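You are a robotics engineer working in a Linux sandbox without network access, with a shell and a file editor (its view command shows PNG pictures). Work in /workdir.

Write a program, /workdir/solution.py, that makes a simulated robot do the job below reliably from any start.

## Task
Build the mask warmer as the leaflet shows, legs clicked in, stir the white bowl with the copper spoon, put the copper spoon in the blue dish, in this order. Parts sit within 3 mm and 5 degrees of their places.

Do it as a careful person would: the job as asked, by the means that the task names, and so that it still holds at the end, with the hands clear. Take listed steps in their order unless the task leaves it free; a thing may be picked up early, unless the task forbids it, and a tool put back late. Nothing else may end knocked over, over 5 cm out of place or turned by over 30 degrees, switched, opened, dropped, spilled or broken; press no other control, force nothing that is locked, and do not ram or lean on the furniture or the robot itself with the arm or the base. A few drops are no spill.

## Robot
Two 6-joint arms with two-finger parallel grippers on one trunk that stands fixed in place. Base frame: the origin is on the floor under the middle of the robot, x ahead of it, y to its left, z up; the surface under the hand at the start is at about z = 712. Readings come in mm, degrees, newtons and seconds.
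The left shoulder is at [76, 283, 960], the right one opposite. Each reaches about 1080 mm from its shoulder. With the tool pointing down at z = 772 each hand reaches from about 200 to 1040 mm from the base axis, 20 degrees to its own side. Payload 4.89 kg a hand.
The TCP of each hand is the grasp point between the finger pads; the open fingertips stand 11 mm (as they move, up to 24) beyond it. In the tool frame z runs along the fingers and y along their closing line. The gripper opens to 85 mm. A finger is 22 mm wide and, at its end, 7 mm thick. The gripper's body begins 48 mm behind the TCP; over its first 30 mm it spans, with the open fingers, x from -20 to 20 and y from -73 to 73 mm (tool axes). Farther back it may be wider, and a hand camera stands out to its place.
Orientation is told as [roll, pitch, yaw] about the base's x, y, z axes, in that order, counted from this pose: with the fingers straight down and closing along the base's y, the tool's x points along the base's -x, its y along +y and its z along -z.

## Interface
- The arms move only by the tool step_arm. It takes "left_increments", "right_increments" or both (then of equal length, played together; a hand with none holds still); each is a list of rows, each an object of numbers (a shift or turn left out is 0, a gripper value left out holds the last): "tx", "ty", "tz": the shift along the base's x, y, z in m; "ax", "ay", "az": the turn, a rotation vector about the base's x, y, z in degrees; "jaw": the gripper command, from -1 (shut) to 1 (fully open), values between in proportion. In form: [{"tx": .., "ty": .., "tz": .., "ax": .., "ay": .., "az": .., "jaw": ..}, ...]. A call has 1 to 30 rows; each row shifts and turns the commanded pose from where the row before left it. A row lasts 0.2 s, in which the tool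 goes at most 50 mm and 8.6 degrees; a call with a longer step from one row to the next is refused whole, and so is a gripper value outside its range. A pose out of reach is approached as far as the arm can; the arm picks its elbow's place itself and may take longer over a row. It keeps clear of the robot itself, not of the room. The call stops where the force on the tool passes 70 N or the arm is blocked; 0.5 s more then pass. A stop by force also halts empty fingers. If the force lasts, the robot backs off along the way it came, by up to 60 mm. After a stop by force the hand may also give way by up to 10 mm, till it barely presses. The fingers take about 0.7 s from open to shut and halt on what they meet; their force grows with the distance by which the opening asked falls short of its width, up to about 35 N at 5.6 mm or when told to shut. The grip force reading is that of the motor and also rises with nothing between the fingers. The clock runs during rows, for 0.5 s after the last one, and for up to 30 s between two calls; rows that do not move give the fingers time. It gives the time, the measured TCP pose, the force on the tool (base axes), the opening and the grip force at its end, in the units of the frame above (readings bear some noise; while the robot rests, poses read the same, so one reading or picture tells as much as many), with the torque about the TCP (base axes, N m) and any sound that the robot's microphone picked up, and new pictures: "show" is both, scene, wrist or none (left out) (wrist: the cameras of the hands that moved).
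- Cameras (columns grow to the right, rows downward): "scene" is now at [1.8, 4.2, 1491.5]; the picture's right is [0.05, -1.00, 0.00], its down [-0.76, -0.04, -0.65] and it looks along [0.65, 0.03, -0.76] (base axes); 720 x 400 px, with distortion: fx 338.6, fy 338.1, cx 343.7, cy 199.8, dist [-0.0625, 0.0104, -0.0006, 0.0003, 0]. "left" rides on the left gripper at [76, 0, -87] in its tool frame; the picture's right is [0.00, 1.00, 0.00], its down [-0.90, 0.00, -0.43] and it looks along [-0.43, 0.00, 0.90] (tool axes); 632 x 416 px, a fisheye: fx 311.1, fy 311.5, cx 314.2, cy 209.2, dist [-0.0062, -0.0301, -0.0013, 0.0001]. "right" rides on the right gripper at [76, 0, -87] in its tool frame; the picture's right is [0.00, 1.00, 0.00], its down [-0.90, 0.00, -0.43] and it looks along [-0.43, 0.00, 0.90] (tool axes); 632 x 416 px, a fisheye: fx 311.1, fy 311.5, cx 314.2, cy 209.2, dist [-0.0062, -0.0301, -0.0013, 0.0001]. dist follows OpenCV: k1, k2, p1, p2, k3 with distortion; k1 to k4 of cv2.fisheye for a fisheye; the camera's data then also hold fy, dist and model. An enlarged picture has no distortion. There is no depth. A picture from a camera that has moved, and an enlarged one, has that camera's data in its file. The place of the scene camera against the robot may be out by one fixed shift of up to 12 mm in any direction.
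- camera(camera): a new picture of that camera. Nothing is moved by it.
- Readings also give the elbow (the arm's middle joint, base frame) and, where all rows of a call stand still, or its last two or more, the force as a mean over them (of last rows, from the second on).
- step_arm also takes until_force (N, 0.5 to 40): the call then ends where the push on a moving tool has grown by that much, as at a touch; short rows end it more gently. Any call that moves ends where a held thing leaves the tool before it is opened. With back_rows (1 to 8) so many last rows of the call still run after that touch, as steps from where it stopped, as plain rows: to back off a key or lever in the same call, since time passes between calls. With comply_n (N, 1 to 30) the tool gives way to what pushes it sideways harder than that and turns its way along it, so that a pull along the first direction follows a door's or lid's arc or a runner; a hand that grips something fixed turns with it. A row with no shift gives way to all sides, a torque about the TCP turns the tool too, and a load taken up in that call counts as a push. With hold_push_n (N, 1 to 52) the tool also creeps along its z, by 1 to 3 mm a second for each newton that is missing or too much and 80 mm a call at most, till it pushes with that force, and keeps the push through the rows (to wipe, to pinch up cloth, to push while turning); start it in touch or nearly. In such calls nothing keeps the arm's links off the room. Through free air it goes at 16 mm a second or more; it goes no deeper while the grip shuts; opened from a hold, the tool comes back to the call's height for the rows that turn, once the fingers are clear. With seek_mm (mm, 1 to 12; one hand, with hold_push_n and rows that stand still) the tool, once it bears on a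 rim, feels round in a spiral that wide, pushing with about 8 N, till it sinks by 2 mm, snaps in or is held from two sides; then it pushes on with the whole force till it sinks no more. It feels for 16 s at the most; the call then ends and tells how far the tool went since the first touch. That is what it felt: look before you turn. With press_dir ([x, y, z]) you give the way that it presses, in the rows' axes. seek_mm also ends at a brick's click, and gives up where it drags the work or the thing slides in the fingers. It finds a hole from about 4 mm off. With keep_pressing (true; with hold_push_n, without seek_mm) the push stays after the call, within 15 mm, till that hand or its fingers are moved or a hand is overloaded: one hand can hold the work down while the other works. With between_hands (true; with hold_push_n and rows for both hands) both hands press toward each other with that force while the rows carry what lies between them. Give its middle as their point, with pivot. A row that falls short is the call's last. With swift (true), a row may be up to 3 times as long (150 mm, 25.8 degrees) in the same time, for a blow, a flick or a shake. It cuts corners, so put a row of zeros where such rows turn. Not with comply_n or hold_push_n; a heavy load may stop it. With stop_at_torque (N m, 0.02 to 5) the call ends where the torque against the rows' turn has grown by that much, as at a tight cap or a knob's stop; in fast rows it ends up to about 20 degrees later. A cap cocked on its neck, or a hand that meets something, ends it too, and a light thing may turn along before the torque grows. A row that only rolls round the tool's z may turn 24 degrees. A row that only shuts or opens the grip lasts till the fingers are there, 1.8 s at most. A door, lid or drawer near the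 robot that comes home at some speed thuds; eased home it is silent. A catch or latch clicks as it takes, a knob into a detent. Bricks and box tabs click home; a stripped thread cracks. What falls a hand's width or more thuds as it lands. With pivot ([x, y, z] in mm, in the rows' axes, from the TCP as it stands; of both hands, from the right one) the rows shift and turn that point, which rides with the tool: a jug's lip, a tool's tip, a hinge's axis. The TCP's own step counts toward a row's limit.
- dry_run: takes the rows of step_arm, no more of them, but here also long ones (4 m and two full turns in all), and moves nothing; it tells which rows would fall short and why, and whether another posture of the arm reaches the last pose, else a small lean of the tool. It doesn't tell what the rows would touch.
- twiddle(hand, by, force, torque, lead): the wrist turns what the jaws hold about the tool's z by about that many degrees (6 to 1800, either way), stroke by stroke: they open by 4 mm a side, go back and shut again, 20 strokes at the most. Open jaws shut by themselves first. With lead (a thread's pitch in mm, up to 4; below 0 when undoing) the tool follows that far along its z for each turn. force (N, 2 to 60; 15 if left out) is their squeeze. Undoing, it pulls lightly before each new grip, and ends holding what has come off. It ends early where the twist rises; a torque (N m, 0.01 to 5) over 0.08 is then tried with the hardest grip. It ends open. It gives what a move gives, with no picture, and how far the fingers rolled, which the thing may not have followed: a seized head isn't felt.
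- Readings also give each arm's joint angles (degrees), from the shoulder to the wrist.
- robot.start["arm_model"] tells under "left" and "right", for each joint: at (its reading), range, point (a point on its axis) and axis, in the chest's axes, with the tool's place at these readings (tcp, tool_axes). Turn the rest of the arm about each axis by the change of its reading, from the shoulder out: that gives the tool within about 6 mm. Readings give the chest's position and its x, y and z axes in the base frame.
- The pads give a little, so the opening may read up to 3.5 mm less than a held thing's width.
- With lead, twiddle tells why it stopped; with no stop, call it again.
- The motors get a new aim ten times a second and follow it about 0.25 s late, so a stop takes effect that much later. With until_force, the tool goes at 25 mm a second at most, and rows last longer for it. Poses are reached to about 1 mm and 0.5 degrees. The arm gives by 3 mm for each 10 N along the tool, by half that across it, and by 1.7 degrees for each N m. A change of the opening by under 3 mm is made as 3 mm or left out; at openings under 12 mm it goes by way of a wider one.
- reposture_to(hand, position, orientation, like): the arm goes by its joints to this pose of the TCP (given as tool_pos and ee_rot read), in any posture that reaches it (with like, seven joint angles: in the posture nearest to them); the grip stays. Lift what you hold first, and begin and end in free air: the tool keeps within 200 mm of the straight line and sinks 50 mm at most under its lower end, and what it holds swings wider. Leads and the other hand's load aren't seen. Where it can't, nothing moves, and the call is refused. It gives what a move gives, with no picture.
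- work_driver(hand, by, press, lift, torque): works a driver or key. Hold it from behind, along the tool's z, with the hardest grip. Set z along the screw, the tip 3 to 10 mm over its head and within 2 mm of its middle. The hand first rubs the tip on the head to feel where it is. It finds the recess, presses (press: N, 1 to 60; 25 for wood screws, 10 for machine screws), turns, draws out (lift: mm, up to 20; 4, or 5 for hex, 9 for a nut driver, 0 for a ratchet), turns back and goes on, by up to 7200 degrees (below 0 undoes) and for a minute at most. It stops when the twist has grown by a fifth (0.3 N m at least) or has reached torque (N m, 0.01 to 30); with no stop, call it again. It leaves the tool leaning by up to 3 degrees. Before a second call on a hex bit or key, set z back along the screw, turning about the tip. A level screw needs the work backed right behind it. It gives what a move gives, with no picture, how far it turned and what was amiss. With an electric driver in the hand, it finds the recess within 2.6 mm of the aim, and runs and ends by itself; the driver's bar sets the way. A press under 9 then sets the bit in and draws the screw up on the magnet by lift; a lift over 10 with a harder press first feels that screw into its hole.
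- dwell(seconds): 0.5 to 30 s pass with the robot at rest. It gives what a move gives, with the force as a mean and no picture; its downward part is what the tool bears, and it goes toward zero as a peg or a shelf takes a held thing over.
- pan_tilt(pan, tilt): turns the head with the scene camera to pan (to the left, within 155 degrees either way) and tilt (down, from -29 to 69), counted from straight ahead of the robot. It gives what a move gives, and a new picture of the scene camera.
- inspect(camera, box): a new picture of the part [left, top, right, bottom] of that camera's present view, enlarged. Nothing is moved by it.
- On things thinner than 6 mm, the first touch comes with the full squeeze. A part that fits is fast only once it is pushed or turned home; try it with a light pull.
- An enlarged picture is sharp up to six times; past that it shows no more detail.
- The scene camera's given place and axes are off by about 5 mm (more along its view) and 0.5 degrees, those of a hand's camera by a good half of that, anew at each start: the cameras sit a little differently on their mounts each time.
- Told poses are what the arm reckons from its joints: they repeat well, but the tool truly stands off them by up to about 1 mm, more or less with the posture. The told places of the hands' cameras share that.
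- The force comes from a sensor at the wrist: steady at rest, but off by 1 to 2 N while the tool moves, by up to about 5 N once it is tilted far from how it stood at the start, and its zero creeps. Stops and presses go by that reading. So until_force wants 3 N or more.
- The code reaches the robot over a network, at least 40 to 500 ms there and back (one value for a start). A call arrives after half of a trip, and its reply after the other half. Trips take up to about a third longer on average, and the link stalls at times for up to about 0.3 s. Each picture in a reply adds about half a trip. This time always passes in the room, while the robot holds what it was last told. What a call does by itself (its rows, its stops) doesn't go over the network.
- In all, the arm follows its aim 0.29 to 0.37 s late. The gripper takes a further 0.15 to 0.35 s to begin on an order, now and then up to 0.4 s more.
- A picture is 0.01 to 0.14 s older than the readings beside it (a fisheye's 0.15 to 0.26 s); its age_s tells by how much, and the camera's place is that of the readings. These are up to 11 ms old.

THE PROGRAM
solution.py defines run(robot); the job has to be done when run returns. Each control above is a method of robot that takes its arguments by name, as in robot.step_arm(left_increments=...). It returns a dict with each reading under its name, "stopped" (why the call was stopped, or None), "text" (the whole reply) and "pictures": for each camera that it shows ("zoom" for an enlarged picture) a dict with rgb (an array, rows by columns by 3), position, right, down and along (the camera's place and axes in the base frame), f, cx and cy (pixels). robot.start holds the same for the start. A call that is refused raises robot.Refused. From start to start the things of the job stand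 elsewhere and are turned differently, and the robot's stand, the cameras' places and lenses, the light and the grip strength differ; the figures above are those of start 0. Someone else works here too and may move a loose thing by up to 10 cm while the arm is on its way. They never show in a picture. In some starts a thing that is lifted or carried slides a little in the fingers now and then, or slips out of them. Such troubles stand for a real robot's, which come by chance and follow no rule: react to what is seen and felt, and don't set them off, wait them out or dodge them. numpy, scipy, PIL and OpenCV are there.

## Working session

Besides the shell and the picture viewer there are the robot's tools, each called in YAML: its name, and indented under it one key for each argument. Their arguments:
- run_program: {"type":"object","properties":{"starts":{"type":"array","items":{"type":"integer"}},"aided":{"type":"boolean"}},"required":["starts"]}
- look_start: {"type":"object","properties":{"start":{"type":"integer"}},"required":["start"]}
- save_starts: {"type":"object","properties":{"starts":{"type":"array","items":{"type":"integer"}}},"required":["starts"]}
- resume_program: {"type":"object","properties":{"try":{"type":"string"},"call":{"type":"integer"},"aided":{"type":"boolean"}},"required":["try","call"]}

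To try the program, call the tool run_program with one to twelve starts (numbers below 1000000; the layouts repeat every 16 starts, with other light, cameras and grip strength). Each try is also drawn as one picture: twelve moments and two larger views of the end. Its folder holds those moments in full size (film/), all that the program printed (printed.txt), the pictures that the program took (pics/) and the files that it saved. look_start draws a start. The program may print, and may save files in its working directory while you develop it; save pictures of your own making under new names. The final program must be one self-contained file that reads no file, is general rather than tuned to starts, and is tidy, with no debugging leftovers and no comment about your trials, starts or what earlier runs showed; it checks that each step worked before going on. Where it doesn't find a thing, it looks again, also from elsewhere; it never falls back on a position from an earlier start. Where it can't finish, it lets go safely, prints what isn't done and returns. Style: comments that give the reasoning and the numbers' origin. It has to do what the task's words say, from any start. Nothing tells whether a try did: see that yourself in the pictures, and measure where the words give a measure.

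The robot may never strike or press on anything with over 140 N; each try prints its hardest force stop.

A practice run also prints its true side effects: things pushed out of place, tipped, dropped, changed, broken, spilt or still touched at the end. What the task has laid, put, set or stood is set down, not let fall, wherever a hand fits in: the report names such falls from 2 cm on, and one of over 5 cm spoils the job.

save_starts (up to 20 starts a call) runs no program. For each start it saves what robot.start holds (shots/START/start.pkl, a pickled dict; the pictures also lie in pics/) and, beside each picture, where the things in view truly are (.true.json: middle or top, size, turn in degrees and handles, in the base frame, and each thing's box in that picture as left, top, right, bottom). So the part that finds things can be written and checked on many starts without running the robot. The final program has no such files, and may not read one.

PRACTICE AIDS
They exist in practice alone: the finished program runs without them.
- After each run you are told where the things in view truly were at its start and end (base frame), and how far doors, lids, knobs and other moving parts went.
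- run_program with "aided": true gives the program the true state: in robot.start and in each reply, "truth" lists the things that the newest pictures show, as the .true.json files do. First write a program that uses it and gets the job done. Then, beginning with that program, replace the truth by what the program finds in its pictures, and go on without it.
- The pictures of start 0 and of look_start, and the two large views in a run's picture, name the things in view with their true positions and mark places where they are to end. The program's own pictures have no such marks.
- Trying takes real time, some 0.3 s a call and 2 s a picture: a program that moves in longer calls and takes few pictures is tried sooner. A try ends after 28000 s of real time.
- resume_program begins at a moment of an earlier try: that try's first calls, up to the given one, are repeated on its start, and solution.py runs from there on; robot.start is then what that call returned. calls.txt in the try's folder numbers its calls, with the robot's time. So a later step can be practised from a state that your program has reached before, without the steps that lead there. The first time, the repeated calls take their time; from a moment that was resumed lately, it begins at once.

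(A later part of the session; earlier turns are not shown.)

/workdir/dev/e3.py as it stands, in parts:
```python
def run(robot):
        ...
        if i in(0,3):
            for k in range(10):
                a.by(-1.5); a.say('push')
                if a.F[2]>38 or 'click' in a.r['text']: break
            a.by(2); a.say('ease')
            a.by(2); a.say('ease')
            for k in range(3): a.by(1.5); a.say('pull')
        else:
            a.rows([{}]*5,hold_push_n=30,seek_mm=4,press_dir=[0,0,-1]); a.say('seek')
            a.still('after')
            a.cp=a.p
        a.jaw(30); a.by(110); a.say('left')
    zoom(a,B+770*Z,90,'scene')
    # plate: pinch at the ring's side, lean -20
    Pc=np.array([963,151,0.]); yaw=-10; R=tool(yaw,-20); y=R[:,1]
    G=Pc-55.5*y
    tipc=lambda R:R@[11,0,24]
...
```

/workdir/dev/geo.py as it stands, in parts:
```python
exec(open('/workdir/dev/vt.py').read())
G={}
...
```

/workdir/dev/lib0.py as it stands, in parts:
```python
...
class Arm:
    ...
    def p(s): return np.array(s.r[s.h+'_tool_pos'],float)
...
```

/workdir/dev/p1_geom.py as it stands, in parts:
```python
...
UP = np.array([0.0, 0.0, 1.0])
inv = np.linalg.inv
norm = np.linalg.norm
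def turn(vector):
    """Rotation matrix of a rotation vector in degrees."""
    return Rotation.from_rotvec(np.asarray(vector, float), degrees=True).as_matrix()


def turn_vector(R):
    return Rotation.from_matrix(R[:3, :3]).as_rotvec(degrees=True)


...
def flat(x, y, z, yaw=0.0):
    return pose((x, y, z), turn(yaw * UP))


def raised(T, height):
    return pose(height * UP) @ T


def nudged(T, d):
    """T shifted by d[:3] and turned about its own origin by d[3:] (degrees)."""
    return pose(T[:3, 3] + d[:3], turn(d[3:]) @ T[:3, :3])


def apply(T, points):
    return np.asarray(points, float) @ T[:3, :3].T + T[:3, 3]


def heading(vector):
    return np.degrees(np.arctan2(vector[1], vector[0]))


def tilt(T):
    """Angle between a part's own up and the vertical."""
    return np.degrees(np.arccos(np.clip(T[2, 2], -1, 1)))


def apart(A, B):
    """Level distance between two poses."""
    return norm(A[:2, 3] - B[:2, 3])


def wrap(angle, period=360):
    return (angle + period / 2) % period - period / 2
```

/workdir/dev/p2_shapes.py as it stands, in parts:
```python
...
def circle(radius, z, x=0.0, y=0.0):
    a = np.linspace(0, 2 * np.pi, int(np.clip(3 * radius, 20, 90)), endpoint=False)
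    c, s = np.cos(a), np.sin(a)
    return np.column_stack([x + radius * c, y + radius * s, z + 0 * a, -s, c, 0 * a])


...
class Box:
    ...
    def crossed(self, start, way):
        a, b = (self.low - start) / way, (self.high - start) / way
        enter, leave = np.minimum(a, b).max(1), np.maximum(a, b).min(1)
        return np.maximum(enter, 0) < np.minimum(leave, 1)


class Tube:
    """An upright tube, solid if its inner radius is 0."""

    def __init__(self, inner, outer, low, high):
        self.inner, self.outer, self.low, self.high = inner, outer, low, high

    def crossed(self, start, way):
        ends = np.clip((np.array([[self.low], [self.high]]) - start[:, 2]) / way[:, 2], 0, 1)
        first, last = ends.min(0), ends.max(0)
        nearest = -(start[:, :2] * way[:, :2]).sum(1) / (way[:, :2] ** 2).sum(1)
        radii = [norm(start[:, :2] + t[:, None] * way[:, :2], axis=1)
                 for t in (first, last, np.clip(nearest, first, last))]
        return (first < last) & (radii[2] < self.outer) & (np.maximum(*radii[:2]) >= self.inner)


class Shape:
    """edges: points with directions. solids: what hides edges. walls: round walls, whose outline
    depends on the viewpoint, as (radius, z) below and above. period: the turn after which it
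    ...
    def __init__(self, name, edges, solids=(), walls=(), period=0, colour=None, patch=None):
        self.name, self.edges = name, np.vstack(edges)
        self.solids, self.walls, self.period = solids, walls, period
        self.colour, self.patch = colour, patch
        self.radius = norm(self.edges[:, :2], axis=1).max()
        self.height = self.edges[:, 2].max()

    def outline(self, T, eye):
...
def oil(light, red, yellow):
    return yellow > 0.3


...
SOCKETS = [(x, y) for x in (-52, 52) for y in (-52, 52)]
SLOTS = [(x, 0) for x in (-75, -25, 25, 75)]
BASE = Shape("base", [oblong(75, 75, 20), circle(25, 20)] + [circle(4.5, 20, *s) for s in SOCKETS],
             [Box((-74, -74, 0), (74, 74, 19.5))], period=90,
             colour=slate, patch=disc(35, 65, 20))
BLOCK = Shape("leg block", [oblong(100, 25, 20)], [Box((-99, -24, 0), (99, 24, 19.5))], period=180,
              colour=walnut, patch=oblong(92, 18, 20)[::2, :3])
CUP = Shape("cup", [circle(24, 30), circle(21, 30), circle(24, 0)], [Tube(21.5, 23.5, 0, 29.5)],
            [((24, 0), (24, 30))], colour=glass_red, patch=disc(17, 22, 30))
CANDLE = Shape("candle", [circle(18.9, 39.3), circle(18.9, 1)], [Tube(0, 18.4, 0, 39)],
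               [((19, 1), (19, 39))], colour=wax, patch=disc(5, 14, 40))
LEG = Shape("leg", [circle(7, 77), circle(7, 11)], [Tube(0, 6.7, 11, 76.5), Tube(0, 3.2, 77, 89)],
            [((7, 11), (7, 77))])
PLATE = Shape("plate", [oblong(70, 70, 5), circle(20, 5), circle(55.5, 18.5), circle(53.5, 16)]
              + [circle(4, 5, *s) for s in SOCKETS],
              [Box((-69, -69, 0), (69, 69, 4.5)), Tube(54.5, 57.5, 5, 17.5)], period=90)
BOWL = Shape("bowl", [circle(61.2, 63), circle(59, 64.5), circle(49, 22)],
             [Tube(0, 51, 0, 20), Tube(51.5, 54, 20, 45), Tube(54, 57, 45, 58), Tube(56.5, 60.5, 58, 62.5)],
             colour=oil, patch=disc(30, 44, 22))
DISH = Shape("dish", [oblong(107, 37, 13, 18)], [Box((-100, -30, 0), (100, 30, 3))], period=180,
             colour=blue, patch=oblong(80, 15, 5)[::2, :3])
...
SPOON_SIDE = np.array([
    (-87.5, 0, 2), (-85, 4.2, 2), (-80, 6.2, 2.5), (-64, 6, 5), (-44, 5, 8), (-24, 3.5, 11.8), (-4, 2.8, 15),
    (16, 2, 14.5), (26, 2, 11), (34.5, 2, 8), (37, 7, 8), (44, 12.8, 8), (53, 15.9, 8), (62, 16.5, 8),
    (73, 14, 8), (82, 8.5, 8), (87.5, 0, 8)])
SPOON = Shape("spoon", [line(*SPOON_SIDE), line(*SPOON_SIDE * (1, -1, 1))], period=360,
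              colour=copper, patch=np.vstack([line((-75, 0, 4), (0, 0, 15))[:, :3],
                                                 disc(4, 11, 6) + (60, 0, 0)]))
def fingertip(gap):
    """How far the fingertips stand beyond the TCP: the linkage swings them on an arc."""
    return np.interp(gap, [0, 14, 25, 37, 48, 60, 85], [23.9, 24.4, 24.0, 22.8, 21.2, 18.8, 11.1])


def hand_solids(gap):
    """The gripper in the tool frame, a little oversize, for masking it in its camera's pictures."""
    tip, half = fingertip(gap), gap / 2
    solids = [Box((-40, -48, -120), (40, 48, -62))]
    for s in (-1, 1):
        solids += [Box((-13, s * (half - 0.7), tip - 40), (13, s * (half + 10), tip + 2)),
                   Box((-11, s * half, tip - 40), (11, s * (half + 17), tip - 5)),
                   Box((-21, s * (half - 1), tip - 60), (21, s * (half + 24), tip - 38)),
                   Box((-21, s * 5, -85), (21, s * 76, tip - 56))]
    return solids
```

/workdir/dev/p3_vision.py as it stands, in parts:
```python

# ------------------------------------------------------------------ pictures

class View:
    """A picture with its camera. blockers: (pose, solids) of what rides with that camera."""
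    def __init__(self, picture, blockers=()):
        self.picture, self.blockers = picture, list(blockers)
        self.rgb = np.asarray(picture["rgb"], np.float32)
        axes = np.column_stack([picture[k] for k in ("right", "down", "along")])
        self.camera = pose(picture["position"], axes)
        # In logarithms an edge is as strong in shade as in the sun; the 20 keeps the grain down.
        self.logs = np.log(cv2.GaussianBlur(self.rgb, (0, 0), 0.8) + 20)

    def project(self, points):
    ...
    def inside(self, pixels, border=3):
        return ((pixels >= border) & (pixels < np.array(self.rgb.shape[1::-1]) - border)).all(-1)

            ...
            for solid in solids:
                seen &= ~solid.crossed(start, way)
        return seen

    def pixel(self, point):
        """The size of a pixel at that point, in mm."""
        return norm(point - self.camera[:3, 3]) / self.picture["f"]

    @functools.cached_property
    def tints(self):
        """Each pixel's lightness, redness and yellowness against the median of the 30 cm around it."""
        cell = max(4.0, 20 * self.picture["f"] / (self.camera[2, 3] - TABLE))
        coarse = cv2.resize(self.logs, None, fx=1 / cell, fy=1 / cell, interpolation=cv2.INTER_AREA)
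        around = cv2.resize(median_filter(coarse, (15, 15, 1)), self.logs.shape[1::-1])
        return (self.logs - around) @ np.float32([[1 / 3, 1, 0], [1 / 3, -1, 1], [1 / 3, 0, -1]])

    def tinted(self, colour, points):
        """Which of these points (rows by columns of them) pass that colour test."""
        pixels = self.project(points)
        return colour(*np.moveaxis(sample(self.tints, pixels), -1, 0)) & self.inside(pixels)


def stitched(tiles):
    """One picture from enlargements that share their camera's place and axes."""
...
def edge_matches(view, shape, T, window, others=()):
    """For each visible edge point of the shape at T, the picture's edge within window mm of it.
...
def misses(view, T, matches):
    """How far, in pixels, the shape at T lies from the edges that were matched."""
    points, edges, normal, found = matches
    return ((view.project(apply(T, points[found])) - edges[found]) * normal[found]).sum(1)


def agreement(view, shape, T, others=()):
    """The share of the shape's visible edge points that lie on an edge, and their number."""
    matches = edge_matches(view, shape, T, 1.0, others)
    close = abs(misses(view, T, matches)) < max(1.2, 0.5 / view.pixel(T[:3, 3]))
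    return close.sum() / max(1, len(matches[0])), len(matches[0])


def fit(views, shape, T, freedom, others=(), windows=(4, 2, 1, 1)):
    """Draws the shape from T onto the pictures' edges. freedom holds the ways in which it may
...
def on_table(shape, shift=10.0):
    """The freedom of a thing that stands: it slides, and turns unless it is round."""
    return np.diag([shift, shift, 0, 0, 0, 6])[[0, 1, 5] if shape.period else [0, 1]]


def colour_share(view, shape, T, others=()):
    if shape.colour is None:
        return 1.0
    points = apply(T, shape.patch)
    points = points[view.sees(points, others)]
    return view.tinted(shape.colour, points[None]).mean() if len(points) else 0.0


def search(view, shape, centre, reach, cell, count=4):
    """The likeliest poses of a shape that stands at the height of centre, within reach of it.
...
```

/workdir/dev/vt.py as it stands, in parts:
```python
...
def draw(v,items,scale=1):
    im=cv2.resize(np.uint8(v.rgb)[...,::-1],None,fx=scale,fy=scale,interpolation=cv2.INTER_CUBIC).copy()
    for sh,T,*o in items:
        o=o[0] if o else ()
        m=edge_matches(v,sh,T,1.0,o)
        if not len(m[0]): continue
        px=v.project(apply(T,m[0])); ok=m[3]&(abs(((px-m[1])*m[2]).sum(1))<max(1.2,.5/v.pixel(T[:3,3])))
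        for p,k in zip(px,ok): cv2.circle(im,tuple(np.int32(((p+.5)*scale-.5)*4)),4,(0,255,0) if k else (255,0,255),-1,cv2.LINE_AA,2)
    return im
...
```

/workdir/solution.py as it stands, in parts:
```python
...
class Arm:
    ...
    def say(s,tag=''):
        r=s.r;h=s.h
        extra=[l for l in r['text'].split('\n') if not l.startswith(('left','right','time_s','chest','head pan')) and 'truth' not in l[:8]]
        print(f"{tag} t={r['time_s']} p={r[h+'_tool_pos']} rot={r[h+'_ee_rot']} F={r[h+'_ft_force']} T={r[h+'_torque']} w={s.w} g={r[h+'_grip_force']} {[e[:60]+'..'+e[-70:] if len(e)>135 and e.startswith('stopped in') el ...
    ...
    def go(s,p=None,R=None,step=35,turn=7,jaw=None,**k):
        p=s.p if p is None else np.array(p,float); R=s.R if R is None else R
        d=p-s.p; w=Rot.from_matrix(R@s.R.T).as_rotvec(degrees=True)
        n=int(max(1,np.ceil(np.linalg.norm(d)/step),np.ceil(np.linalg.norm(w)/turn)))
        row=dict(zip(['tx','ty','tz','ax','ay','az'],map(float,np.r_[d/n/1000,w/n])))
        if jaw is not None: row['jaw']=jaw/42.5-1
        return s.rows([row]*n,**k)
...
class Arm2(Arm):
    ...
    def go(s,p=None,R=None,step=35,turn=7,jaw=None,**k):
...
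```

```bash
cd /workdir/dev; cat > p4_arm.py <<'E'


# ------------------------------------------------------------------ the arm

DOWN = np.diag([-1.0, 1.0, -1.0])
# From arm_model: where the left arm's first two axes cross.
SHOULDER = np.array([60.0, 420.0, 960.0])


class Trouble(Exception):
    """A step did not go as it should."""


def tool(yaw, lean=(0, 0)):
    """The tool's axes: leant about its own level x and y, and then turned about the vertical."""
    return turn(yaw * UP) @ turn((*lean, 0)) @ DOWN


def posture(T):
    """For the left tool at T: the arm's direction, the span from its shoulder to its wrist, and
    the last joint's angle. The lengths are those of arm_model."""
    wrist = T[:3, 3] - 242 * T[:3, 2] - SHOULDER
    azimuth = np.arctan2(wrist[1], wrist[0]) + np.arcsin(min(1, 134 / norm(wrist[:2])))
    side = np.array([-np.sin(azimuth), np.cos(azimuth), 0])
    link = np.cross(T[:3, 2], side)
    link /= norm(link)
    roll = heading((-link @ T[:3, 0], -link @ T[:3, 1]))
    return np.degrees(azimuth), norm(wrist + 134 * side - 100 * link), roll


def within_reach(T):
    """The arm is straight at 817 mm and its last joint ends at 175 degrees; both get a margin."""
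    _, span, roll = posture(T)
    return span < 795 and abs(roll) < 160


def route(start, goal, step):
    """Poses from start to goal that begin and end gently, no more than step mm and 7 degrees apart.
    Yaw and lean change apart from each other, so a level load stays level, and the yaw goes the
    way round that the last joint can follow."""
    ends = []
    for T in (start, goal):
        _, _, z, w = Rotation.from_matrix(T[:3, :3] @ DOWN).as_quat()
        azimuth, _, roll = posture(T)
        yaw = azimuth + roll + wrap(2 * heading((w, z)) - azimuth - roll)
        ends.append(np.array([*T[:3, 3], yaw, *turn_vector(turn(-yaw * UP) @ T[:3, :3] @ DOWN)[:2]]))
    change = ends[1] - ends[0]
    count = int(1.5 * max(norm(change[:3]) / step, norm(change[3:]) / 7)) + 1
    shares = np.arange(1, count + 1) / count
    return [pose(p[:3], tool(p[3], p[4:])) for p in ends[0] + np.outer(shares ** 2 * (3 - 2 * shares), change)]


class Arm:
    def __init__(self, robot, side):
        self.robot, self.side, self.reply = robot, side, robot.start

    @property
    def pose(self):
        R = Rotation.from_euler("xyz", self.reply[f"{self.side}_ee_rot"], degrees=True).as_matrix()
        return pose(self.reply[f"{self.side}_tool_pos"], R @ DOWN)

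    @property
    def gap(self):
        return self.reply[f"{self.side}_grip_width"]

    def play(self, rows, **options):
        """Plays the rows and tells why they were stopped, if they were."""
        for first in range(0, len(rows), 30):
            self.reply = self.robot.step_arm(**{f"{self.side}_increments": rows[first:first + 30]}, **options)
            if self.reply["stopped"]:
                break
        return self.reply["stopped"]

    def rows(self, poses):
        """Rows are counted from the measured pose, which also makes up for sag and backlash."""
        steps = [(*(b[:3, 3] - a[:3, 3]) / 1000, *turn_vector(b[:3, :3] @ a[:3, :3].T))
                 for a, b in itertools.pairwise([self.pose, *poses])]
        return [dict(zip(("tx", "ty", "tz", "ax", "ay", "az"), map(float, step))) for step in steps]

    def follow(self, poses):
        """Goes through free air. The still rows let the arm come to rest for a picture."""
        stopped = self.play(self.rows(poses) + [{}, {}])
        if stopped:
            raise Trouble(stopped)
        if norm(self.pose[:3, 3] - poses[-1][:3, 3]) > 6:
            raise Trouble("the arm fell short of its aim")

    def move(self, goal, step=40):
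        self.follow(route(self.pose, goal, step))

    def lower(self, goal, step, force):
        """Goes straight to goal at step mm a row, and tells whether a touch ended that early."""
        change = goal[:3, 3] - self.pose[:3, 3]
        count = int(norm(change) / step) + 1
        poses = [pose(self.pose[:3, 3] + change * (k + 1) / count, self.pose[:3, :3]) for k in range(count)]
        return bool(self.play(self.rows(poses) + [{}], until_force=force))

    def open(self, gap):
        """Sets the fingers gap mm apart; 0 shuts them with their whole force."""
        self.play([{"jaw": gap / 42.5 - 1}, {}])
E
cat > p5_world.py <<'E'


# ------------------------------------------------------------------ what stands where

class Thing:
    """A thing's pose is kept relative to what carries it (another thing, the arm, or None for the
    table), so that it goes along when that moves."""

    def __init__(self, shape, T, support=None):
        self.shape = shape
        self.put(T, support)

    def put(self, T, support):
        self.support, self.local = support, inv(support.pose) @ T if support else T

    @property
    def pose(self):
        return self.support.pose @ self.local if self.support else self.local

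    def seen_at(self, T):
        """Takes over a pose from a picture: of the turns that look alike, the nearest to the old one."""
        turned = heading((inv(self.pose) @ T)[:, 0])
        alike = turned - wrap(turned, self.shape.period) if self.shape.period else turned
        self.put(T @ flat(0, 0, 0, -alike), self.support)


class Cell:
    """The arm, the cameras and all that is known about the things on the table."""

    def __init__(self, robot):
        self.robot, self.arm = robot, Arm(robot, "left")
        self.things, self.table = [], TABLE
        self.lens = View(robot.start["pictures"]["left"])
        self.mount = inv(self.arm.pose) @ self.lens.camera
        self.mount_error = np.zeros(6)

    @property
    def load(self):
        return next((t for t in self.things if t.support is self.arm), None)

    def solids(self, but=()):
        return [(t.pose, t.shape.solids) for t in self.things if t not in but]

    # -------------------------------------------------------------- moving

    def bulk(self, gap):
        """Points that outline the hand and its load, in the tool frame."""
        load = [apply(self.load.local, self.load.shape.points)] if self.load else []
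        return np.vstack([hand_points(gap), *load])

    def clear(self, T, gap, but):
        """Whether the hand can come straight down to T without meeting the table or a thing."""
        points = apply(T, hand_points(gap))
        return points[:, 2].min() > self.table - 3 and not any(
            solid.crossed(apply(inv(P), points), np.tile(200 * P[2, :3] + 1e-7, (len(points), 1))).any()
            for P, solids in self.solids(but) for solid in solids)

    def travel(self, goal, step=40):
        """Goes up, across and down to goal, no higher than it takes to clear the things on the way."""
        bulk, start = self.bulk(self.arm.gap)[::7], self.arm.pose
        height = self.table
        for T in [start, *route(start, goal, 40)]:
            points = apply(T, bulk)
            tops = [apply(t.pose, t.shape.points)[:, 2].max() for t in self.things if t is not self.load
                    and norm(points[:, :2] - t.pose[:2, 3], axis=1).min() < t.shape.radius + 30]
            height = max(height, max(tops, default=self.table) + 18 + T[2, 3] - points[:, 2].min())
        stops = [start, *(raised(T, max(0, height - T[2, 3])) for T in (start, goal)), goal]
        self.arm.follow([T for a, b in itertools.pairwise(stops) for T in route(a, b, step)])

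    # -------------------------------------------------------------- seeing

    def aimed(self, picture=None, hand=None):
        """A view of the hand's camera, put right by the mount's error. Without a picture it only
        tells what would be seen."""
        hand = self.arm.pose if hand is None else hand
        view = View(picture or self.lens.picture, [(hand, hand_solids(self.arm.gap))])
        told = view.camera if picture else hand @ self.mount
        view.camera = nudged(told, (self.mount_error.reshape(2, 3) @ hand[:3, :3].T).ravel())
        return view

    def look(self, point, radius):
        """A picture of all within radius of a point: enlarged, unless that needs the whole view."""
        view = self.aimed()
        size = np.array(view.picture["rgb"].shape[1::-1])
        half = max(55, int(radius / view.pixel(point)))
        if 2 * half >= size.min():
            return self.aimed(self.robot.camera(camera="left")["pictures"]["left"])
        x, y = np.clip(view.project(point), half, size - half).astype(int).tolist()
        reply = self.robot.inspect(camera="left", box=[x - half, y - half, x + half, y + half])
        return self.aimed(reply["pictures"]["zoom"])

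    def overview(self):
        """The table from the head, with the arm out of the way, in four enlarged quarters."""
        self.travel(pose(PARK["left"], self.arm.pose[:3, :3] if self.load else tool(0)))
        whole = View(self.robot.start["pictures"]["scene"])
        pixels = whole.project([(x, y, self.table) for x in (270, 700, 1150) for y in (-520, 0, 560)])
        size = whole.picture["rgb"].shape[1::-1]
        xs, ys = np.linspace(np.clip(pixels.min(0), 0, size), np.clip(pixels.max(0), 0, size), 3).T.astype(int)
        boxes = [[int(v) for v in (xs[i], ys[j], xs[i + 1], ys[j + 1])] for i in (0, 1) for j in (0, 1)]
        return View(stitched([self.robot.inspect(camera="scene", box=b)["pictures"]["zoom"] for b in boxes]))

    def guesses(self, overview, shape):
        """Where the overview suggests that a thing stands, the likeliest place first."""
        found = search(overview, shape, np.array([700, 0, self.table]), 480, 2.5 if shape.period else 2, 8)
        # The head's camera may be a centimetre off, so the match is judged with the height left free.
        freedom = [*on_table(shape), (0, 0, 8, 0, 0, 0)]
        merits = [score * agreement(overview, shape, fit([overview], shape, T, freedom))[0] for score, T in found]
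        return [found[i][1] for i in np.argsort(merits)[::-1]]

    def viewpoint(self, point, distance, roll=0):
        """A pose of the hand that shows the point from that distance, leaning no more than the
        reach asks for. A load stays level, and the point is looked at beside it."""
        azimuth = posture(pose(point, DOWN))[0]
        for lean in range(0, 50, 5):
            R, sight = turn(turn(azimuth * UP) @ (0, -lean, 0)) @ tool(azimuth + roll), (-0.37, 0, 0.93)
            if self.load:
                R, sight = self.arm.pose[:3, :3], (-0.1, -np.clip(self.load.local[1, 3] / 130, -0.4, 0.4), 0.92)
            T = pose(point - R @ (distance * np.array(sight) + self.mount[:3, 3]), R)
            if within_reach(T):
                return T
        raise Trouble("it is out of reach")

    def recognise(self, view, thing, T, freedom, windows=(4, 2, 1, 1)):
        """The thing's pose near T, or None if the picture doesn't bear it out."""
        others = self.solids(but=[thing])
        T = fit([view], thing.shape, T, freedom, others, windows)
        share, count = agreement(view, thing.shape, T, others)
        return T if count >= 25 and share > 0.5 and colour_share(view, thing.shape, T, others) > 0.15 else None

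    def confirm(self, thing):
        """Checks from here that a thing stands about where it was, and notes its exact place."""
        view = self.look(thing.pose[:3, 3] + thing.shape.height / 2 * UP, thing.shape.radius + 25)
        T = self.recognise(view, thing, thing.pose, on_table(thing.shape, 5))
        if T is not None:
            thing.seen_at(T)
        return T is not None

    def spot(self, thing, point, reach):
        """Looks for a thing within reach of a point, and notes where it stands."""
        shape = thing.shape
        middle = point + shape.height / 2 * UP
        self.travel(self.viewpoint(middle, 270 + reach / 2), 25 if self.load else 40)
        view = self.look(middle, shape.radius + reach + 15)
        for _, guess in search(view, shape, point, reach, 1.25 + reach / 200):
            T = self.recognise(view, thing, guess, on_table(shape))
            if T is not None:
                thing.seen_at(T)
                return True
        return False

    def locate(self, thing):
        """Finds a thing: where it was last seen, then as far around as someone may have moved it,
        then wherever a new overview suggests."""
        if not self.load:
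            self.arm.open(85)
        last = thing.pose[:3, 3]
        if self.spot(thing, last, 35) or self.spot(thing, last, 140):
            return
        for guess in self.guesses(self.overview(), thing.shape)[:3]:
            if self.spot(thing, guess[:3, 3], 60):
                return
        raise Trouble(f"the {thing.shape.name} was not found")

    def calibrate(self, base):
        """The hand's camera sits up to 7 mm off its told place, mostly along its view. Seen with the
        hand turned three ways, the base is in one place only for the right error of the mount."""
        self.mount_error = np.zeros(6)
        shots = []
        for roll in (-90, 0, 90):
            middle = apply(base.pose, (0, 0, BASE.height))
            self.travel(self.viewpoint(middle, 260, roll))
            view = self.look(middle, 120)
            T = search(view, BASE, base.pose[:3, 3], 30, 1.5, 1)[0][1]
            T = self.recognise(view, base, T, np.diag([10, 10, 6, 0.4, 0.4, 3]), (6, 4, 2, 1, 1))
            if T is None:
                raise Trouble("the base was not where it had been")
            base.seen_at(T)
            shots.append((view.picture, self.arm.pose, edge_matches(view, BASE, base.pose, 1)))
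            base.seen_at(flat(*T[:2, 3], self.table, heading(T[:, 0])))

        def residuals(x):
            self.mount_error = x[:6] * (2, 2, 5, 0.3, 0.3, 0.3)
            T = nudged(base.pose, x[6:] @ on_table(BASE))
            return np.concatenate([x, *(misses(self.aimed(p, hand), T, m) / 8 for p, hand, m in shots)])

        x = least_squares(residuals, np.zeros(9), loss="soft_l1").x
        if np.percentile(8 * abs(residuals(x)), 80) > 2:
            raise Trouble("the base moved while it was measured")
        base.seen_at(nudged(base.pose, x[6:] @ on_table(BASE)))

    def feel_table(self, base):
        """One view can't tell a height from the camera's error along its view, so the shut
        fingertips touch the top of the base, between its recess and its edge."""
        spot = apply(base.pose, (50, 0, BASE.height))
        goal = pose(spot + fingertip(0) * UP, tool(posture(pose(spot, DOWN))[0]))
        self.arm.open(0)
        self.travel(raised(goal, 20))
        if not self.arm.lower(raised(goal, -15), 2, 4):
            raise Trouble("the base was not felt")
        step = self.arm.pose[2, 3] - goal[2, 3]
        self.table += step
        for thing in self.things:
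            if not thing.support:
                thing.put(raised(thing.pose, step), None)
        self.arm.move(raised(self.arm.pose, 30))
        self.arm.open(85)
E
python - <<'E'
s=open('/workdir/dev/p2_shapes.py').read()
s=s.replace('''        self.height = self.edges[:, 2].max()
''','''        self.points = np.vstack([self.edges[::3, :3], *(solid.points() for solid in solids)])
        self.height = self.points[:, 2].max()
''')
s=s.replace('''        return np.maximum(enter, 0) < np.minimum(leave, 1)
''','''        return np.maximum(enter, 0) < np.minimum(leave, 1)

    def points(self):
        """Points on its faces, closer together than a leg is thick."""
        ticks = [np.linspace(a, b, int((b - a) / 9) + 2) for a, b in zip(self.low, self.high)]
        grid = np.stack(np.meshgrid(*ticks), -1).reshape(-1, 3)
        return grid[((grid == self.low) | (grid == self.high)).any(1)]
''')
s=s.replace('''(np.maximum(*radii[:2]) >= self.inner)
''','''(np.maximum(*radii[:2]) >= self.inner)

    def points(self):
        return np.vstack([circle(self.outer, z)[:, :3] for z in (self.low, self.high)])
''')
s=s.replace("[Tube(0, 6.7, 11, 76.5), Tube(0, 3.2, 77, 89)]","[Tube(0, 3.5, 0, 11), Tube(0, 6.7, 11, 76.5), Tube(0, 3.2, 77, 89)]")
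s=s.replace('''    solids = [Box((-40, -48, -120), (40, 48, -62))]''','''    solids = [Box((-40, -48, -260), (40, 48, -62))]''')
s+='''

@functools.cache
def hand_points(gap):
    """Points all over the gripper and the housing of its camera, in the tool frame."""
    return np.vstack([box.points() for box in [*hand_solids(gap), Box((45, -24, -125), (102, 24, -70))]])
'''
open('/workdir/dev/p2_shapes.py','w').write(s)
s=open('/workdir/dev/p3_vision.py').read()
s=s.replace('''        self.rgb = np.asarray(picture["rgb"], np.float32)
''','').replace('''        # In logarithms an edge is as strong in shade as in the sun; the 20 keeps the grain down.
        self.logs = np.log(cv2.GaussianBlur(self.rgb, (0, 0), 0.8) + 20)
''','''
    @functools.cached_property
    def logs(self):
        """In logarithms an edge is as strong in shade as in the sun; the 20 keeps the grain down."""
        return np.log(cv2.GaussianBlur(np.float32(self.picture["rgb"]), (0, 0), 0.8) + 20)
''').replace("self.rgb.shape",'self.picture["rgb"].shape')
open('/workdir/dev/p3_vision.py','w').write(s)
s=open('/workdir/dev/vt.py').read()
s=s.replace("np.uint8(v.rgb)","np.uint8(v.picture['rgb'])")
open('/workdir/dev/vt.py','w').write(s)
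E
```

```text
(no output)
```

```bash
cd /workdir/dev; python - <<'E'
s=open('/workdir/dev/p5_world.py').read()
i=s.index("        for lean in range(0, 50, 5):"); j=s.index("            T = pose(point - R @ (distance")
s=s[:i]+'''        if self.load:
            sight = (-0.1, -np.clip(self.load.local[1, 3] / 130, -0.4, 0.4), 0.92)
            options = [turn(yaw * UP) @ self.arm.pose[:3, :3] for yaw in sorted(range(-180, 180, 20), key=abs)]
        else:
            sight = (-0.37, 0, 0.93)
            options = [turn(turn(azimuth * UP) @ (0, -lean, 0)) @ tool(azimuth + roll) for lean in range(0, 50, 5)]
        for R in options:
'''+s[j:]
s=s.replace("\nclass Thing:",'''
# Beside the robot and high up, where the arms hide nothing of the table from the head.
PARK = {"left": (450, 540, 1150), "right": (330, -620, 1150)}


class Thing:''')
open('/workdir/dev/p5_world.py','w').write(s)
E
cat > p6_job.py <<'E'


# ------------------------------------------------------------------ grips

def pinch(point, yaw, lean, width, depth=0.0):
    """The hand with the middle of its pads, depth behind the fingertips, at a point. The point
    is raised with the lean, so that the lower corner of a 22 mm finger goes no deeper for it."""
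    R = tool(yaw, lean)
    tip = np.add(point, 11 * abs(R[2, 0]) * UP) + depth * (R[:, 2] - R[2, 2] * UP)
    return pose(tip - fingertip(width) * R[:, 2], R)


class Hold:
    """How a part is taken: the opening that shows it is held, the opening to come and go with,
    and the hand's poses in the part's frame, each with a cost. With feel, the fingertips find
    their depth by touch and then rise by that much."""

    def __init__(self, width, gap, grips, feel=0.0):
        self.width, self.gap, self.grips, self.feel = width, gap, grips, feel


YAWS = range(0, 360, 15)


def round_hold(width, height):
    """Across an upright cylinder, with the fingertips at this height."""
    return Hold(width, width + 24, [((lean / 12) ** 2, pinch((0, 0, height), yaw, (0, lean), width, 8))
                                    for yaw in YAWS for lean in (0, -10, 10, -20, 20, -30)])


def rim(radius, z, yaw):
    return turn(yaw * UP) @ (0, radius, z)


HOLDS = {
    # The fingertips end 3 mm over the base once the cup is in its recess, which is 13 mm deep.
    CUP: round_hold(48, 16),
    # Likewise over the cup's rim, which is 26 mm over its floor.
    CANDLE: round_hold(38, 28.5),
    # Low enough for the whole pad to lie on the leg.
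    LEG: round_hold(14, 42),
    # By the wall of its ring, away from the corners, where the pins come through.
    PLATE: Hold(4.5, 24, [((lean / 14) ** 2, pinch(rim(side * 55.7, 6.2, yaw), yaw, (0, lean), 4.5))
                          for yaw in YAWS if abs(wrap(yaw, 90)) <= 30 for side in (-1, 1)
                          for lean in (0, -10, 10, -20, 20, -30)], feel=1.2),
    # By its wall, 24 mm deep. The wall and the lip flare by 13 degrees; with the fingers at that
    # slant the bowl hangs level.
    BOWL: Hold(6, 30, [((lean / 8) ** 2, pinch(rim(side * 53.5, 41, yaw), yaw, (-13 * side, lean), 6))
                       for yaw in YAWS for side in (-1, 1) for lean in (0, -10, 10)]),
    # By the edges of its handle, where that arches off the table. The fingers point 25 degrees
    # toward the spoon's bowl, so that a lean of 45 the other way stands the spoon up for stirring.
    SPOON: Hold(7.5, 26, [(0, pinch((-30, 0, 1), yaw, (0, lean), 7.5)) for yaw, lean in ((0, -25), (180, 25))],
                feel=1.0),
}


def strain(T):
    """What a pose of the hand costs. With the last joint near 0 the camera is on the robot's
    side, away from the leaflet. There must be reach to spare for coming down from above."""
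    return (posture(T)[2] / 70) ** 2 if within_reach(T) and within_reach(raised(T, 110)) else np.inf


def about(T, point, axis):
    """The freedom to turn about an axis through a point, for a shape at T."""
    return np.concatenate([np.cross(np.radians(axis), T[:3, 3] - point), axis])


# ------------------------------------------------------------------ the job

class Job(Cell):
    def plan(self, thing, support, seats):
        """The easiest grip on a thing, and the one of the seats on the support to which it is carried."""
        hold = HOLDS[thing.shape]
        places = [support.pose @ seat for seat in seats]
        plans = []
        for cost, grip in hold.grips:
            cost += strain(thing.pose @ grip)
            if cost < np.inf:
                plans += [(cost + strain(place @ grip), grip, seat) for place, seat in zip(places, seats)]
        for cost, grip, seat in sorted(plans, key=lambda p: p[0]):
            if cost < np.inf and all(self.clear(T @ grip, hold.gap, [thing, support, thing.support])
                                     for T in (thing.pose, support.pose @ seat)):
                return grip, seat
        raise Trouble(f"there is no room to take the {thing.shape.name}")

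    def pick(self, thing, grip):
        arm, hold = self.arm, HOLDS[thing.shape]
        arm.open(hold.gap)
        lift = apply(thing.pose, thing.shape.points)[:, 2].max() + 15 - apply(
            thing.pose @ grip, hand_points(hold.gap))[:, 2].min()
        self.travel(raised(thing.pose @ grip, lift))
        if not self.confirm(thing):
            raise Trouble(f"the {thing.shape.name} is no longer there")
        goal = thing.pose @ grip
        arm.move(raised(goal, lift))
        touched = arm.lower(raised(goal, 5 if hold.feel else 0), 4, 7)
        if hold.feel and not touched:
            arm.lower(raised(goal, -hold.feel - 3), 1.5, 3.5)
            arm.move(raised(pose((*goal[:2, 3], arm.pose[2, 3]), goal[:3, :3]), hold.feel))
        if abs(arm.pose[2, 3] - goal[2, 3]) > 3:
            raise Trouble(f"the fingers did not get down around the {thing.shape.name}")
        if not self.confirm(thing) or apart(thing.pose @ grip, arm.pose) > 3:
            raise Trouble(f"the {thing.shape.name} is not between the fingers")
        arm.open(0)
        # The pads give, so the opening may read up to 3.5 mm short.
        if not -3.5 < arm.gap - hold.width < 4:
            raise Trouble(f"the fingers did not shut on the {thing.shape.name}")
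        thing.put(thing.pose, arm)
        # Shutting has drawn it to the middle between the pads.
        thing.local[1, 3] = inv(grip)[1, 3]
        arm.move(raised(arm.pose, 18), 6)

    def check_load(self):
        """Measures how the load sits in the fingers, where it may have slid or sagged."""
        thing, hand = self.load, self.arm.pose
        T, pads = thing.pose, apply(hand, (0, 0, fingertip(self.arm.gap) - 8))
        x, y, z = hand[:3, :3].T
        sag = 4 if thing.shape in (PLATE, BOWL, SPOON) else 0.5
        freedom = [(*(size * axis), 0, 0, 0) for size, axis in ((1.5, x), (0.5, y), (1.5, z))]
        freedom += [about(T, pads, axis) for axis in (sag * x, 3 * y, 0.3 * sag * z)]
        view = self.look(apply(T, thing.shape.height / 2 * UP), thing.shape.radius + thing.shape.height / 2)
        T = self.recognise(view, thing, T, freedom)
        if T is None:
            raise Trouble(f"the {thing.shape.name} is not in the fingers as it was taken")
        thing.put(T, self.arm)

    def bring(self, support, target, above):
        """Carries the load to a place given in the support's frame, but higher by above."""
        step = 22 if self.load.shape is BOWL else 35
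        self.travel(raised(support.pose @ target @ inv(self.load.local), above), step)
        if not self.confirm(support):
            self.locate(support)
            self.travel(raised(support.pose @ target @ inv(self.load.local), above), step)
        self.check_load()

    def line_up(self, place, above):
        """Brings the load exactly over a place; the joints' backlash may take a second or third go."""
        for _ in range(3):
            self.arm.move(raised(place @ inv(self.load.local), above), 12)
            if apart(self.load.pose, place) < 0.35:
                break

    def set_down(self, support, seat, depth):
        """Sets the load into its seat, into which it sinks by depth."""
        arm, thing = self.arm, self.load
        top = max(apply(t.pose, t.shape.points)[:, 2].max() for t in self.things
                  if t is not thing and apart(t.pose, support.pose) < 80)
        self.bring(support, seat, top + 15 - (support.pose @ seat)[2, 3])
        place = support.pose @ seat
        self.line_up(place, depth + 5)
        arm.lower(raised(pose(arm.pose[:3, 3]), place[2, 3] - thing.pose[2, 3] - 2.5), 2, 4)
        if thing.shape is LEG:
            # The legs click at well over 13 N; the spiral finds the hole if the foot is on its edge.
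            arm.play([{}] * 5, hold_push_n=30, seek_mm=4, press_dir=[0, 0, -1])
            if "snap" not in arm.reply["text"]:
                raise Trouble("the leg did not click")
        elif thing.pose[2, 3] - place[2, 3] > 2.5:
            arm.play([{}] * 5, hold_push_n=8, seek_mm=4, press_dir=[0, 0, -1])
        if thing.pose[2, 3] - place[2, 3] > 3:
            raise Trouble(f"the {thing.shape.name} did not go into its place")
        arm.open(HOLDS[thing.shape].gap)
        thing.put(place, support)
        arm.move(raised(arm.pose, 45), 20)

    def check_seated(self, thing):
        place = thing.pose
        self.arm.open(85)
        middle = apply(place, thing.shape.height / 2 * UP)
        self.travel(self.viewpoint(middle, 230))
        view = self.look(middle, thing.shape.radius + 40)
        T = self.recognise(view, thing, place, np.diag([2, 2, 1, 2, 2, 2 if thing.shape.period else 0]))
        if T is None or norm(T[:3, 3] - place[:3, 3]) > 3 or tilt(T) > 4:
            raise Trouble(f"the {thing.shape.name} does not sit in its place")
        thing.seen_at(flat(*T[:2, 3], place[2, 3], heading(T[:, 0])))

    def fit_part(self, thing, support, seat, depth):
        shape = thing.shape
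        seats = [seat @ flat(0, 0, 0, yaw) for yaw in (range(0, 360, shape.period) if shape.period else YAWS)]
        self.locate(thing.support if shape is LEG else thing)
        grip, seat = self.plan(thing, support, seats)
        self.pick(thing, grip)
        self.set_down(support, seat, depth)
        self.check_seated(thing)

    def stir(self, bowl):
        arm, spoon = self.arm, self.load
        # The spoon stands at 70 degrees with its tip 9 mm over the bowl's underside, which is 4 mm
        # over its floor and 13 mm deep in the oil.
        upright = pose((5, 0, 9), turn((0, 70, 0))) @ pose(-SPOON_SIDE[-1] * (1, 0, 1))
        target = min((flat(0, 0, 0, yaw) @ upright for yaw in YAWS),
                     key=lambda T: strain(bowl.pose @ T @ inv(spoon.local)))
        self.bring(bowl, target, 72)
        middle = bowl.pose @ target @ inv(spoon.local)
        arm.move(raised(middle, 72))
        if arm.lower(middle, 4, 4):
            raise Trouble("the spoon did not get down into the bowl")
        # The bowl's floor is 47 mm in radius and the spoon 33 mm wide, which leaves 6 mm to the wall.
        turns = np.arange(1, 8 * 15 + 1) / 15
        radii = 24 * np.clip(2 * np.minimum(turns, 8 - turns), 0, 1)
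        arm.follow([pose(r * np.array([np.cos(a), np.sin(a), 0])) @ middle for r, a in zip(radii, 2 * np.pi * turns)])
        arm.move(raised(middle, 72), 12)
        self.check_load()

    def use_spoon(self, spoon, bowl, dish):
        self.locate(dish)
        self.locate(spoon)
        # The dish's floor is 3 mm thick.
        grip, seat = self.plan(spoon, dish, [flat(0, 0, 3, yaw) for yaw in (0, 180)])
        self.pick(spoon, grip)
        self.stir(bowl)
        self.set_down(dish, seat, 12)
        self.check_seated(spoon)

    def work(self):
        Arm(self.robot, "right").move(pose(PARK["right"], tool(-30)))
        overview = self.overview()
        self.things = [Thing(shape, self.guesses(overview, shape)[0])
                       for shape in (BASE, CUP, CANDLE, BLOCK, PLATE, BOWL, SPOON, DISH)]
        base, cup, candle, block, plate, bowl, spoon, dish = self.things
        legs = [Thing(LEG, block.pose @ flat(*slot, 9), block) for slot in SLOTS]
        self.things += legs
        self.locate(base)
        self.feel_table(base)
        self.calibrate(base)
        self.fit_part(cup, base, flat(0, 0, 7), 13)
        self.fit_part(candle, cup, flat(0, 0, 4), 26)
        sockets = sorted(SOCKETS, key=lambda s: -norm(apply(base.pose, (*s, 0)) - SHOULDER))
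        for leg, socket in zip(sorted(legs, key=lambda leg: norm(leg.pose[:3, 3] - SHOULDER)), sockets):
            self.fit_part(leg, base, flat(*socket, 9.5), 11)
        self.fit_part(plate, base, flat(0, 0, 87), 12)
        self.fit_part(bowl, plate, flat(0, 0, 5), 14)
        self.use_spoon(spoon, bowl, dish)


def run(robot):
    Job(robot).work()
E
cat > dbg.py <<'E'


# ===== development only
import time, os, pickle, traceback
_J=[None]; _n=[0]; _log=[]
def _t(): return f"[{_J[0].robot._t:.0f}s c{_J[0].robot._c}]"
def _p(T): return f"({T[0,3]:.1f},{T[1,3]:.1f},{T[2,3]:.1f} y{heading(T[:,0]):.1f} t{tilt(T):.1f})"
def _draw(v,sh,T,others):
    im=np.uint8(v.picture['rgb'])[...,::-1].copy()
    m=edge_matches(v,sh,T,1.0,others)
    if len(m[0]):
        px=v.project(apply(T,m[0])); ok=m[3]&(abs(((px-m[1])*m[2]).sum(1))<max(1.2,.5/v.pixel(T[:3,3])))
        for p,k in zip(px,ok): cv2.circle(im,tuple(np.int32(p*4)),4,(0,255,0) if k else (255,0,255),-1,cv2.LINE_AA,2)
    return im
_rec=Cell.recognise
def _recognise(self,view,thing,T,freedom,*a,**k):
    import sys
    who=sys._getframe(1).f_code.co_name
    r=_rec(self,view,thing,T,freedom,*a,**k); others=self.solids(but=[thing])
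    F=r if r is not None else fit([view],thing.shape,T,freedom,others)
    sh,c=agreement(view,thing.shape,F,others); _n[0]+=1
    print(_t(),f"#{_n[0]} {who} {thing.shape.name} {'ok' if r is not None else 'NO'} {_p(F)} d={(F[:3,3]-T[:3,3]).round(1)} r={turn_vector(F@inv(T)).round(1)} ag={sh:.2f}/{c} col={colour_share(view,thing.shape,F,others):.2f}")
    cv2.imwrite(f"ov{_n[0]:03d}.jpg",_draw(view,thing.shape,F,others))
    return r
Cell.recognise=_recognise
_init=Trouble.__init__
def _tinit(self,*a): _init(self,*a); print(_t(),'TROUBLE',str(a[0])[:330])
Trouble.__init__=_tinit
def _wrap(cls,name,after):
    f=getattr(cls,name)
    def g(self,*a,**k):
        r=f(self,*a,**k); print(_t(),name,after(self,r,*a)); return r
    setattr(cls,name,g)
_wrap(Cell,'calibrate',lambda s,r,*a:(s.mount_error.round(2),_p(a[0].pose)))
_wrap(Cell,'feel_table',lambda s,r,*a:round(s.table,2))
_wrap(Job,'plan',lambda s,r,th,su,*a:(th.shape.name,'pick',np.round(posture(th.pose@r[0])),'lean',round(180-tilt(th.pose@r[0])),'place',np.round(posture(su.pose@r[1]@r[0]))))
_wrap(Job,'line_up',lambda s,r,pl,*a:(s.load.pose[:3,3]-pl[:3,3]).round(2))
_wrap(Arm,'lower',lambda s,r,g,*a:(r,(s.pose[:3,3]-g[:3,3]).round(1),s.reply['left_ft_force'],_p(_J[0].load.pose) if _J[0].load else ''))
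class _Robot:
    def __init__(s,r): s._r=r; s._t=0; s._c=0; s.start=r.start; s.Refused=r.Refused
    def __getattr__(s,n):
        f=getattr(s._r,n)
        def g(**k):
            r=f(**k); s._c+=1; s._t=r.get('time_s',s._t)
            if n=='step_arm':
                ex=[l[:260] for l in r['text'].split('\n') if not l.startswith(('left','right','time_s','chest','head pan','truth')) and 'the force on the tool changed' not in l and l.strip()]
                rows=k.get('left_increments',[{}])
                if ex or 'hold_push_n' in k or rows[0].get('jaw')==-1: print(_t(),'   ',r['left_tool_pos'],'w',r['left_grip_width'],'g',r['left_grip_force'],'F',r['left_ft_force'],ex)
            return r
        return g
_jinit=Job.__init__
def _ji(self,robot): _J[0]=self; _jinit(self,robot)
Job.__init__=_ji
_run=run
def run(robot):
    import sys,io,contextlib
    np.set_printoptions(suppress=True,linewidth=200)
    t0=time.process_time(); out=io.StringIO()
    with contextlib.redirect_stdout(out):
        try: _run(_Robot(robot))
        except Exception: print(traceback.format_exc()[-900:])
    open('log.txt','w').write(out.getvalue())
    L=out.getvalue().strip().split('\n')
    print('cpu',round(time.process_time()-t0),'troubles',sum('TROUBLE' in l for l in L),'|',L[-1][:200])
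E
cat > build.sh <<'E'
#!/bin/sh
cd /workdir/dev
cat p1_geom.py p2_shapes.py p3_vision.py p4_arm.py p5_world.py p6_job.py > final.py
if [ "$1" = final ]; then cp final.py ../solution.py; else cat final.py dbg.py > ../solution.py; fi
python -c "import time;t=time.time();exec(open('/workdir/solution.py').read());print('ok',round(time.time()-t,1))"
E
chmod +x build.sh; ./build.sh
```

```text
ok 0.4
```

run_program:
  starts: [0]

```text
start 0: the program ran to its end; ended at 126 s after 66 calls; force stops 0; side effects: none; picture: runs/010_start0/film.png
truly, at the start (base frame, mm): red candle cup middle [580.0, -33.0, 727.0], turned 127.0 degrees; beeswax candle middle [462.0, -5.0, 732.0], turned 83.0 degrees; warming plate middle [963.0, 151.0, 721.0], turned 45.0 degrees; white bowl middle [645.0, -150.0, 744.0], turned -42.0 degrees; brass leg middle [901.0, 318.0, 765.0], turned -69.0 degrees; brass leg middle [854.0, 300.0, 765.0], turned -69.0 degrees; brass leg middle [808.0, 282.0, 765.0], turned -69.0 degrees; brass leg middle [761.0, 264.0, 765.0], turned -69.0 degrees; copper spoon middle [648.0, 102.0, 720.0], turned 61.0 degrees; blue dish top [537.0, -240.0, 715.0], turned -39.0 degrees; blue dish middle [537.0, -240.0, 719.0], turned -39.0 degrees; flat oil bottle middle [512.0, -389.0, 721.0], turned -55.0 degrees; leaflet middle [995.0, -173.0, 845.0], turned -120.0 degrees; warmer base middle [768.0, -4.0, 722.0], turned -135.0 degrees; wrapped shea bar middle [446.0, -333.0, 722.0], turned -127.0 degrees; second window handle middle [803.0, -652.0, 1077.0], turned to 0.0 degrees (shut 0.0, open 90.0)
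truly, at the end (base frame, mm): red candle cup middle [767.0, -4.0, 734.0], turned 142.0 degrees; beeswax candle middle [768.0, -3.0, 743.0], turned 98.0 degrees; warming plate middle [963.0, 151.0, 721.0], turned 45.0 degrees; white bowl middle [645.0, -150.0, 744.0], turned -42.0 degrees; brass leg middle [901.0, 318.0, 765.0], turned -69.0 degrees; brass leg middle [854.0, 300.0, 765.0], turned -69.0 degrees; brass leg middle [808.0, 282.0, 765.0], turned -69.0 degrees; brass leg middle [761.0, 264.0, 765.0], turned -69.0 degrees; copper spoon middle [648.0, 102.0, 720.0], turned 61.0 degrees; blue dish top [537.0, -240.0, 715.0], turned -39.0 degrees; warmer base middle [768.0, -4.0, 722.0], turned -135.0 degrees; leaflet middle [995.0, -173.0, 845.0], turned -120.0 degrees; leg block middle [831.0, 291.0, 722.0], turned -159.0 degrees; blue dish middle [537.0, -240.0, 719.0], turned -39.0 degrees; pink gift box left side middle [339.0, -604.0, 713.0], turned to 0.0 degrees (shut 90.0, open 0.0); pink gift box left back ear middle [271.0, -672.0, 713.0], turned to 0.0 degrees (shut 90.0, open 0.0)
truly, parts that move: second window handle turns from 0 (shut) to 90 (open) degrees: 0 at the start, 0 to 0 on the way, 0 at the end; pink gift box left side turns from 90 (shut) to 0 (open) degrees: 0 at the start, 0 to 0 on the way, 0 at the end; pink gift box left back ear turns from 90 (shut) to 0 (open) degrees: 0 at the start, 0 to 0 on the way, 0 at the end; pink gift box inner wall turns from 90 (shut) to 0 (open) degrees: 0 at the start, 0 to 0 on the way, 0 at the end
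cpu 6 troubles 1 | <run_path>.Trouble: the candle does not sit in its place
```

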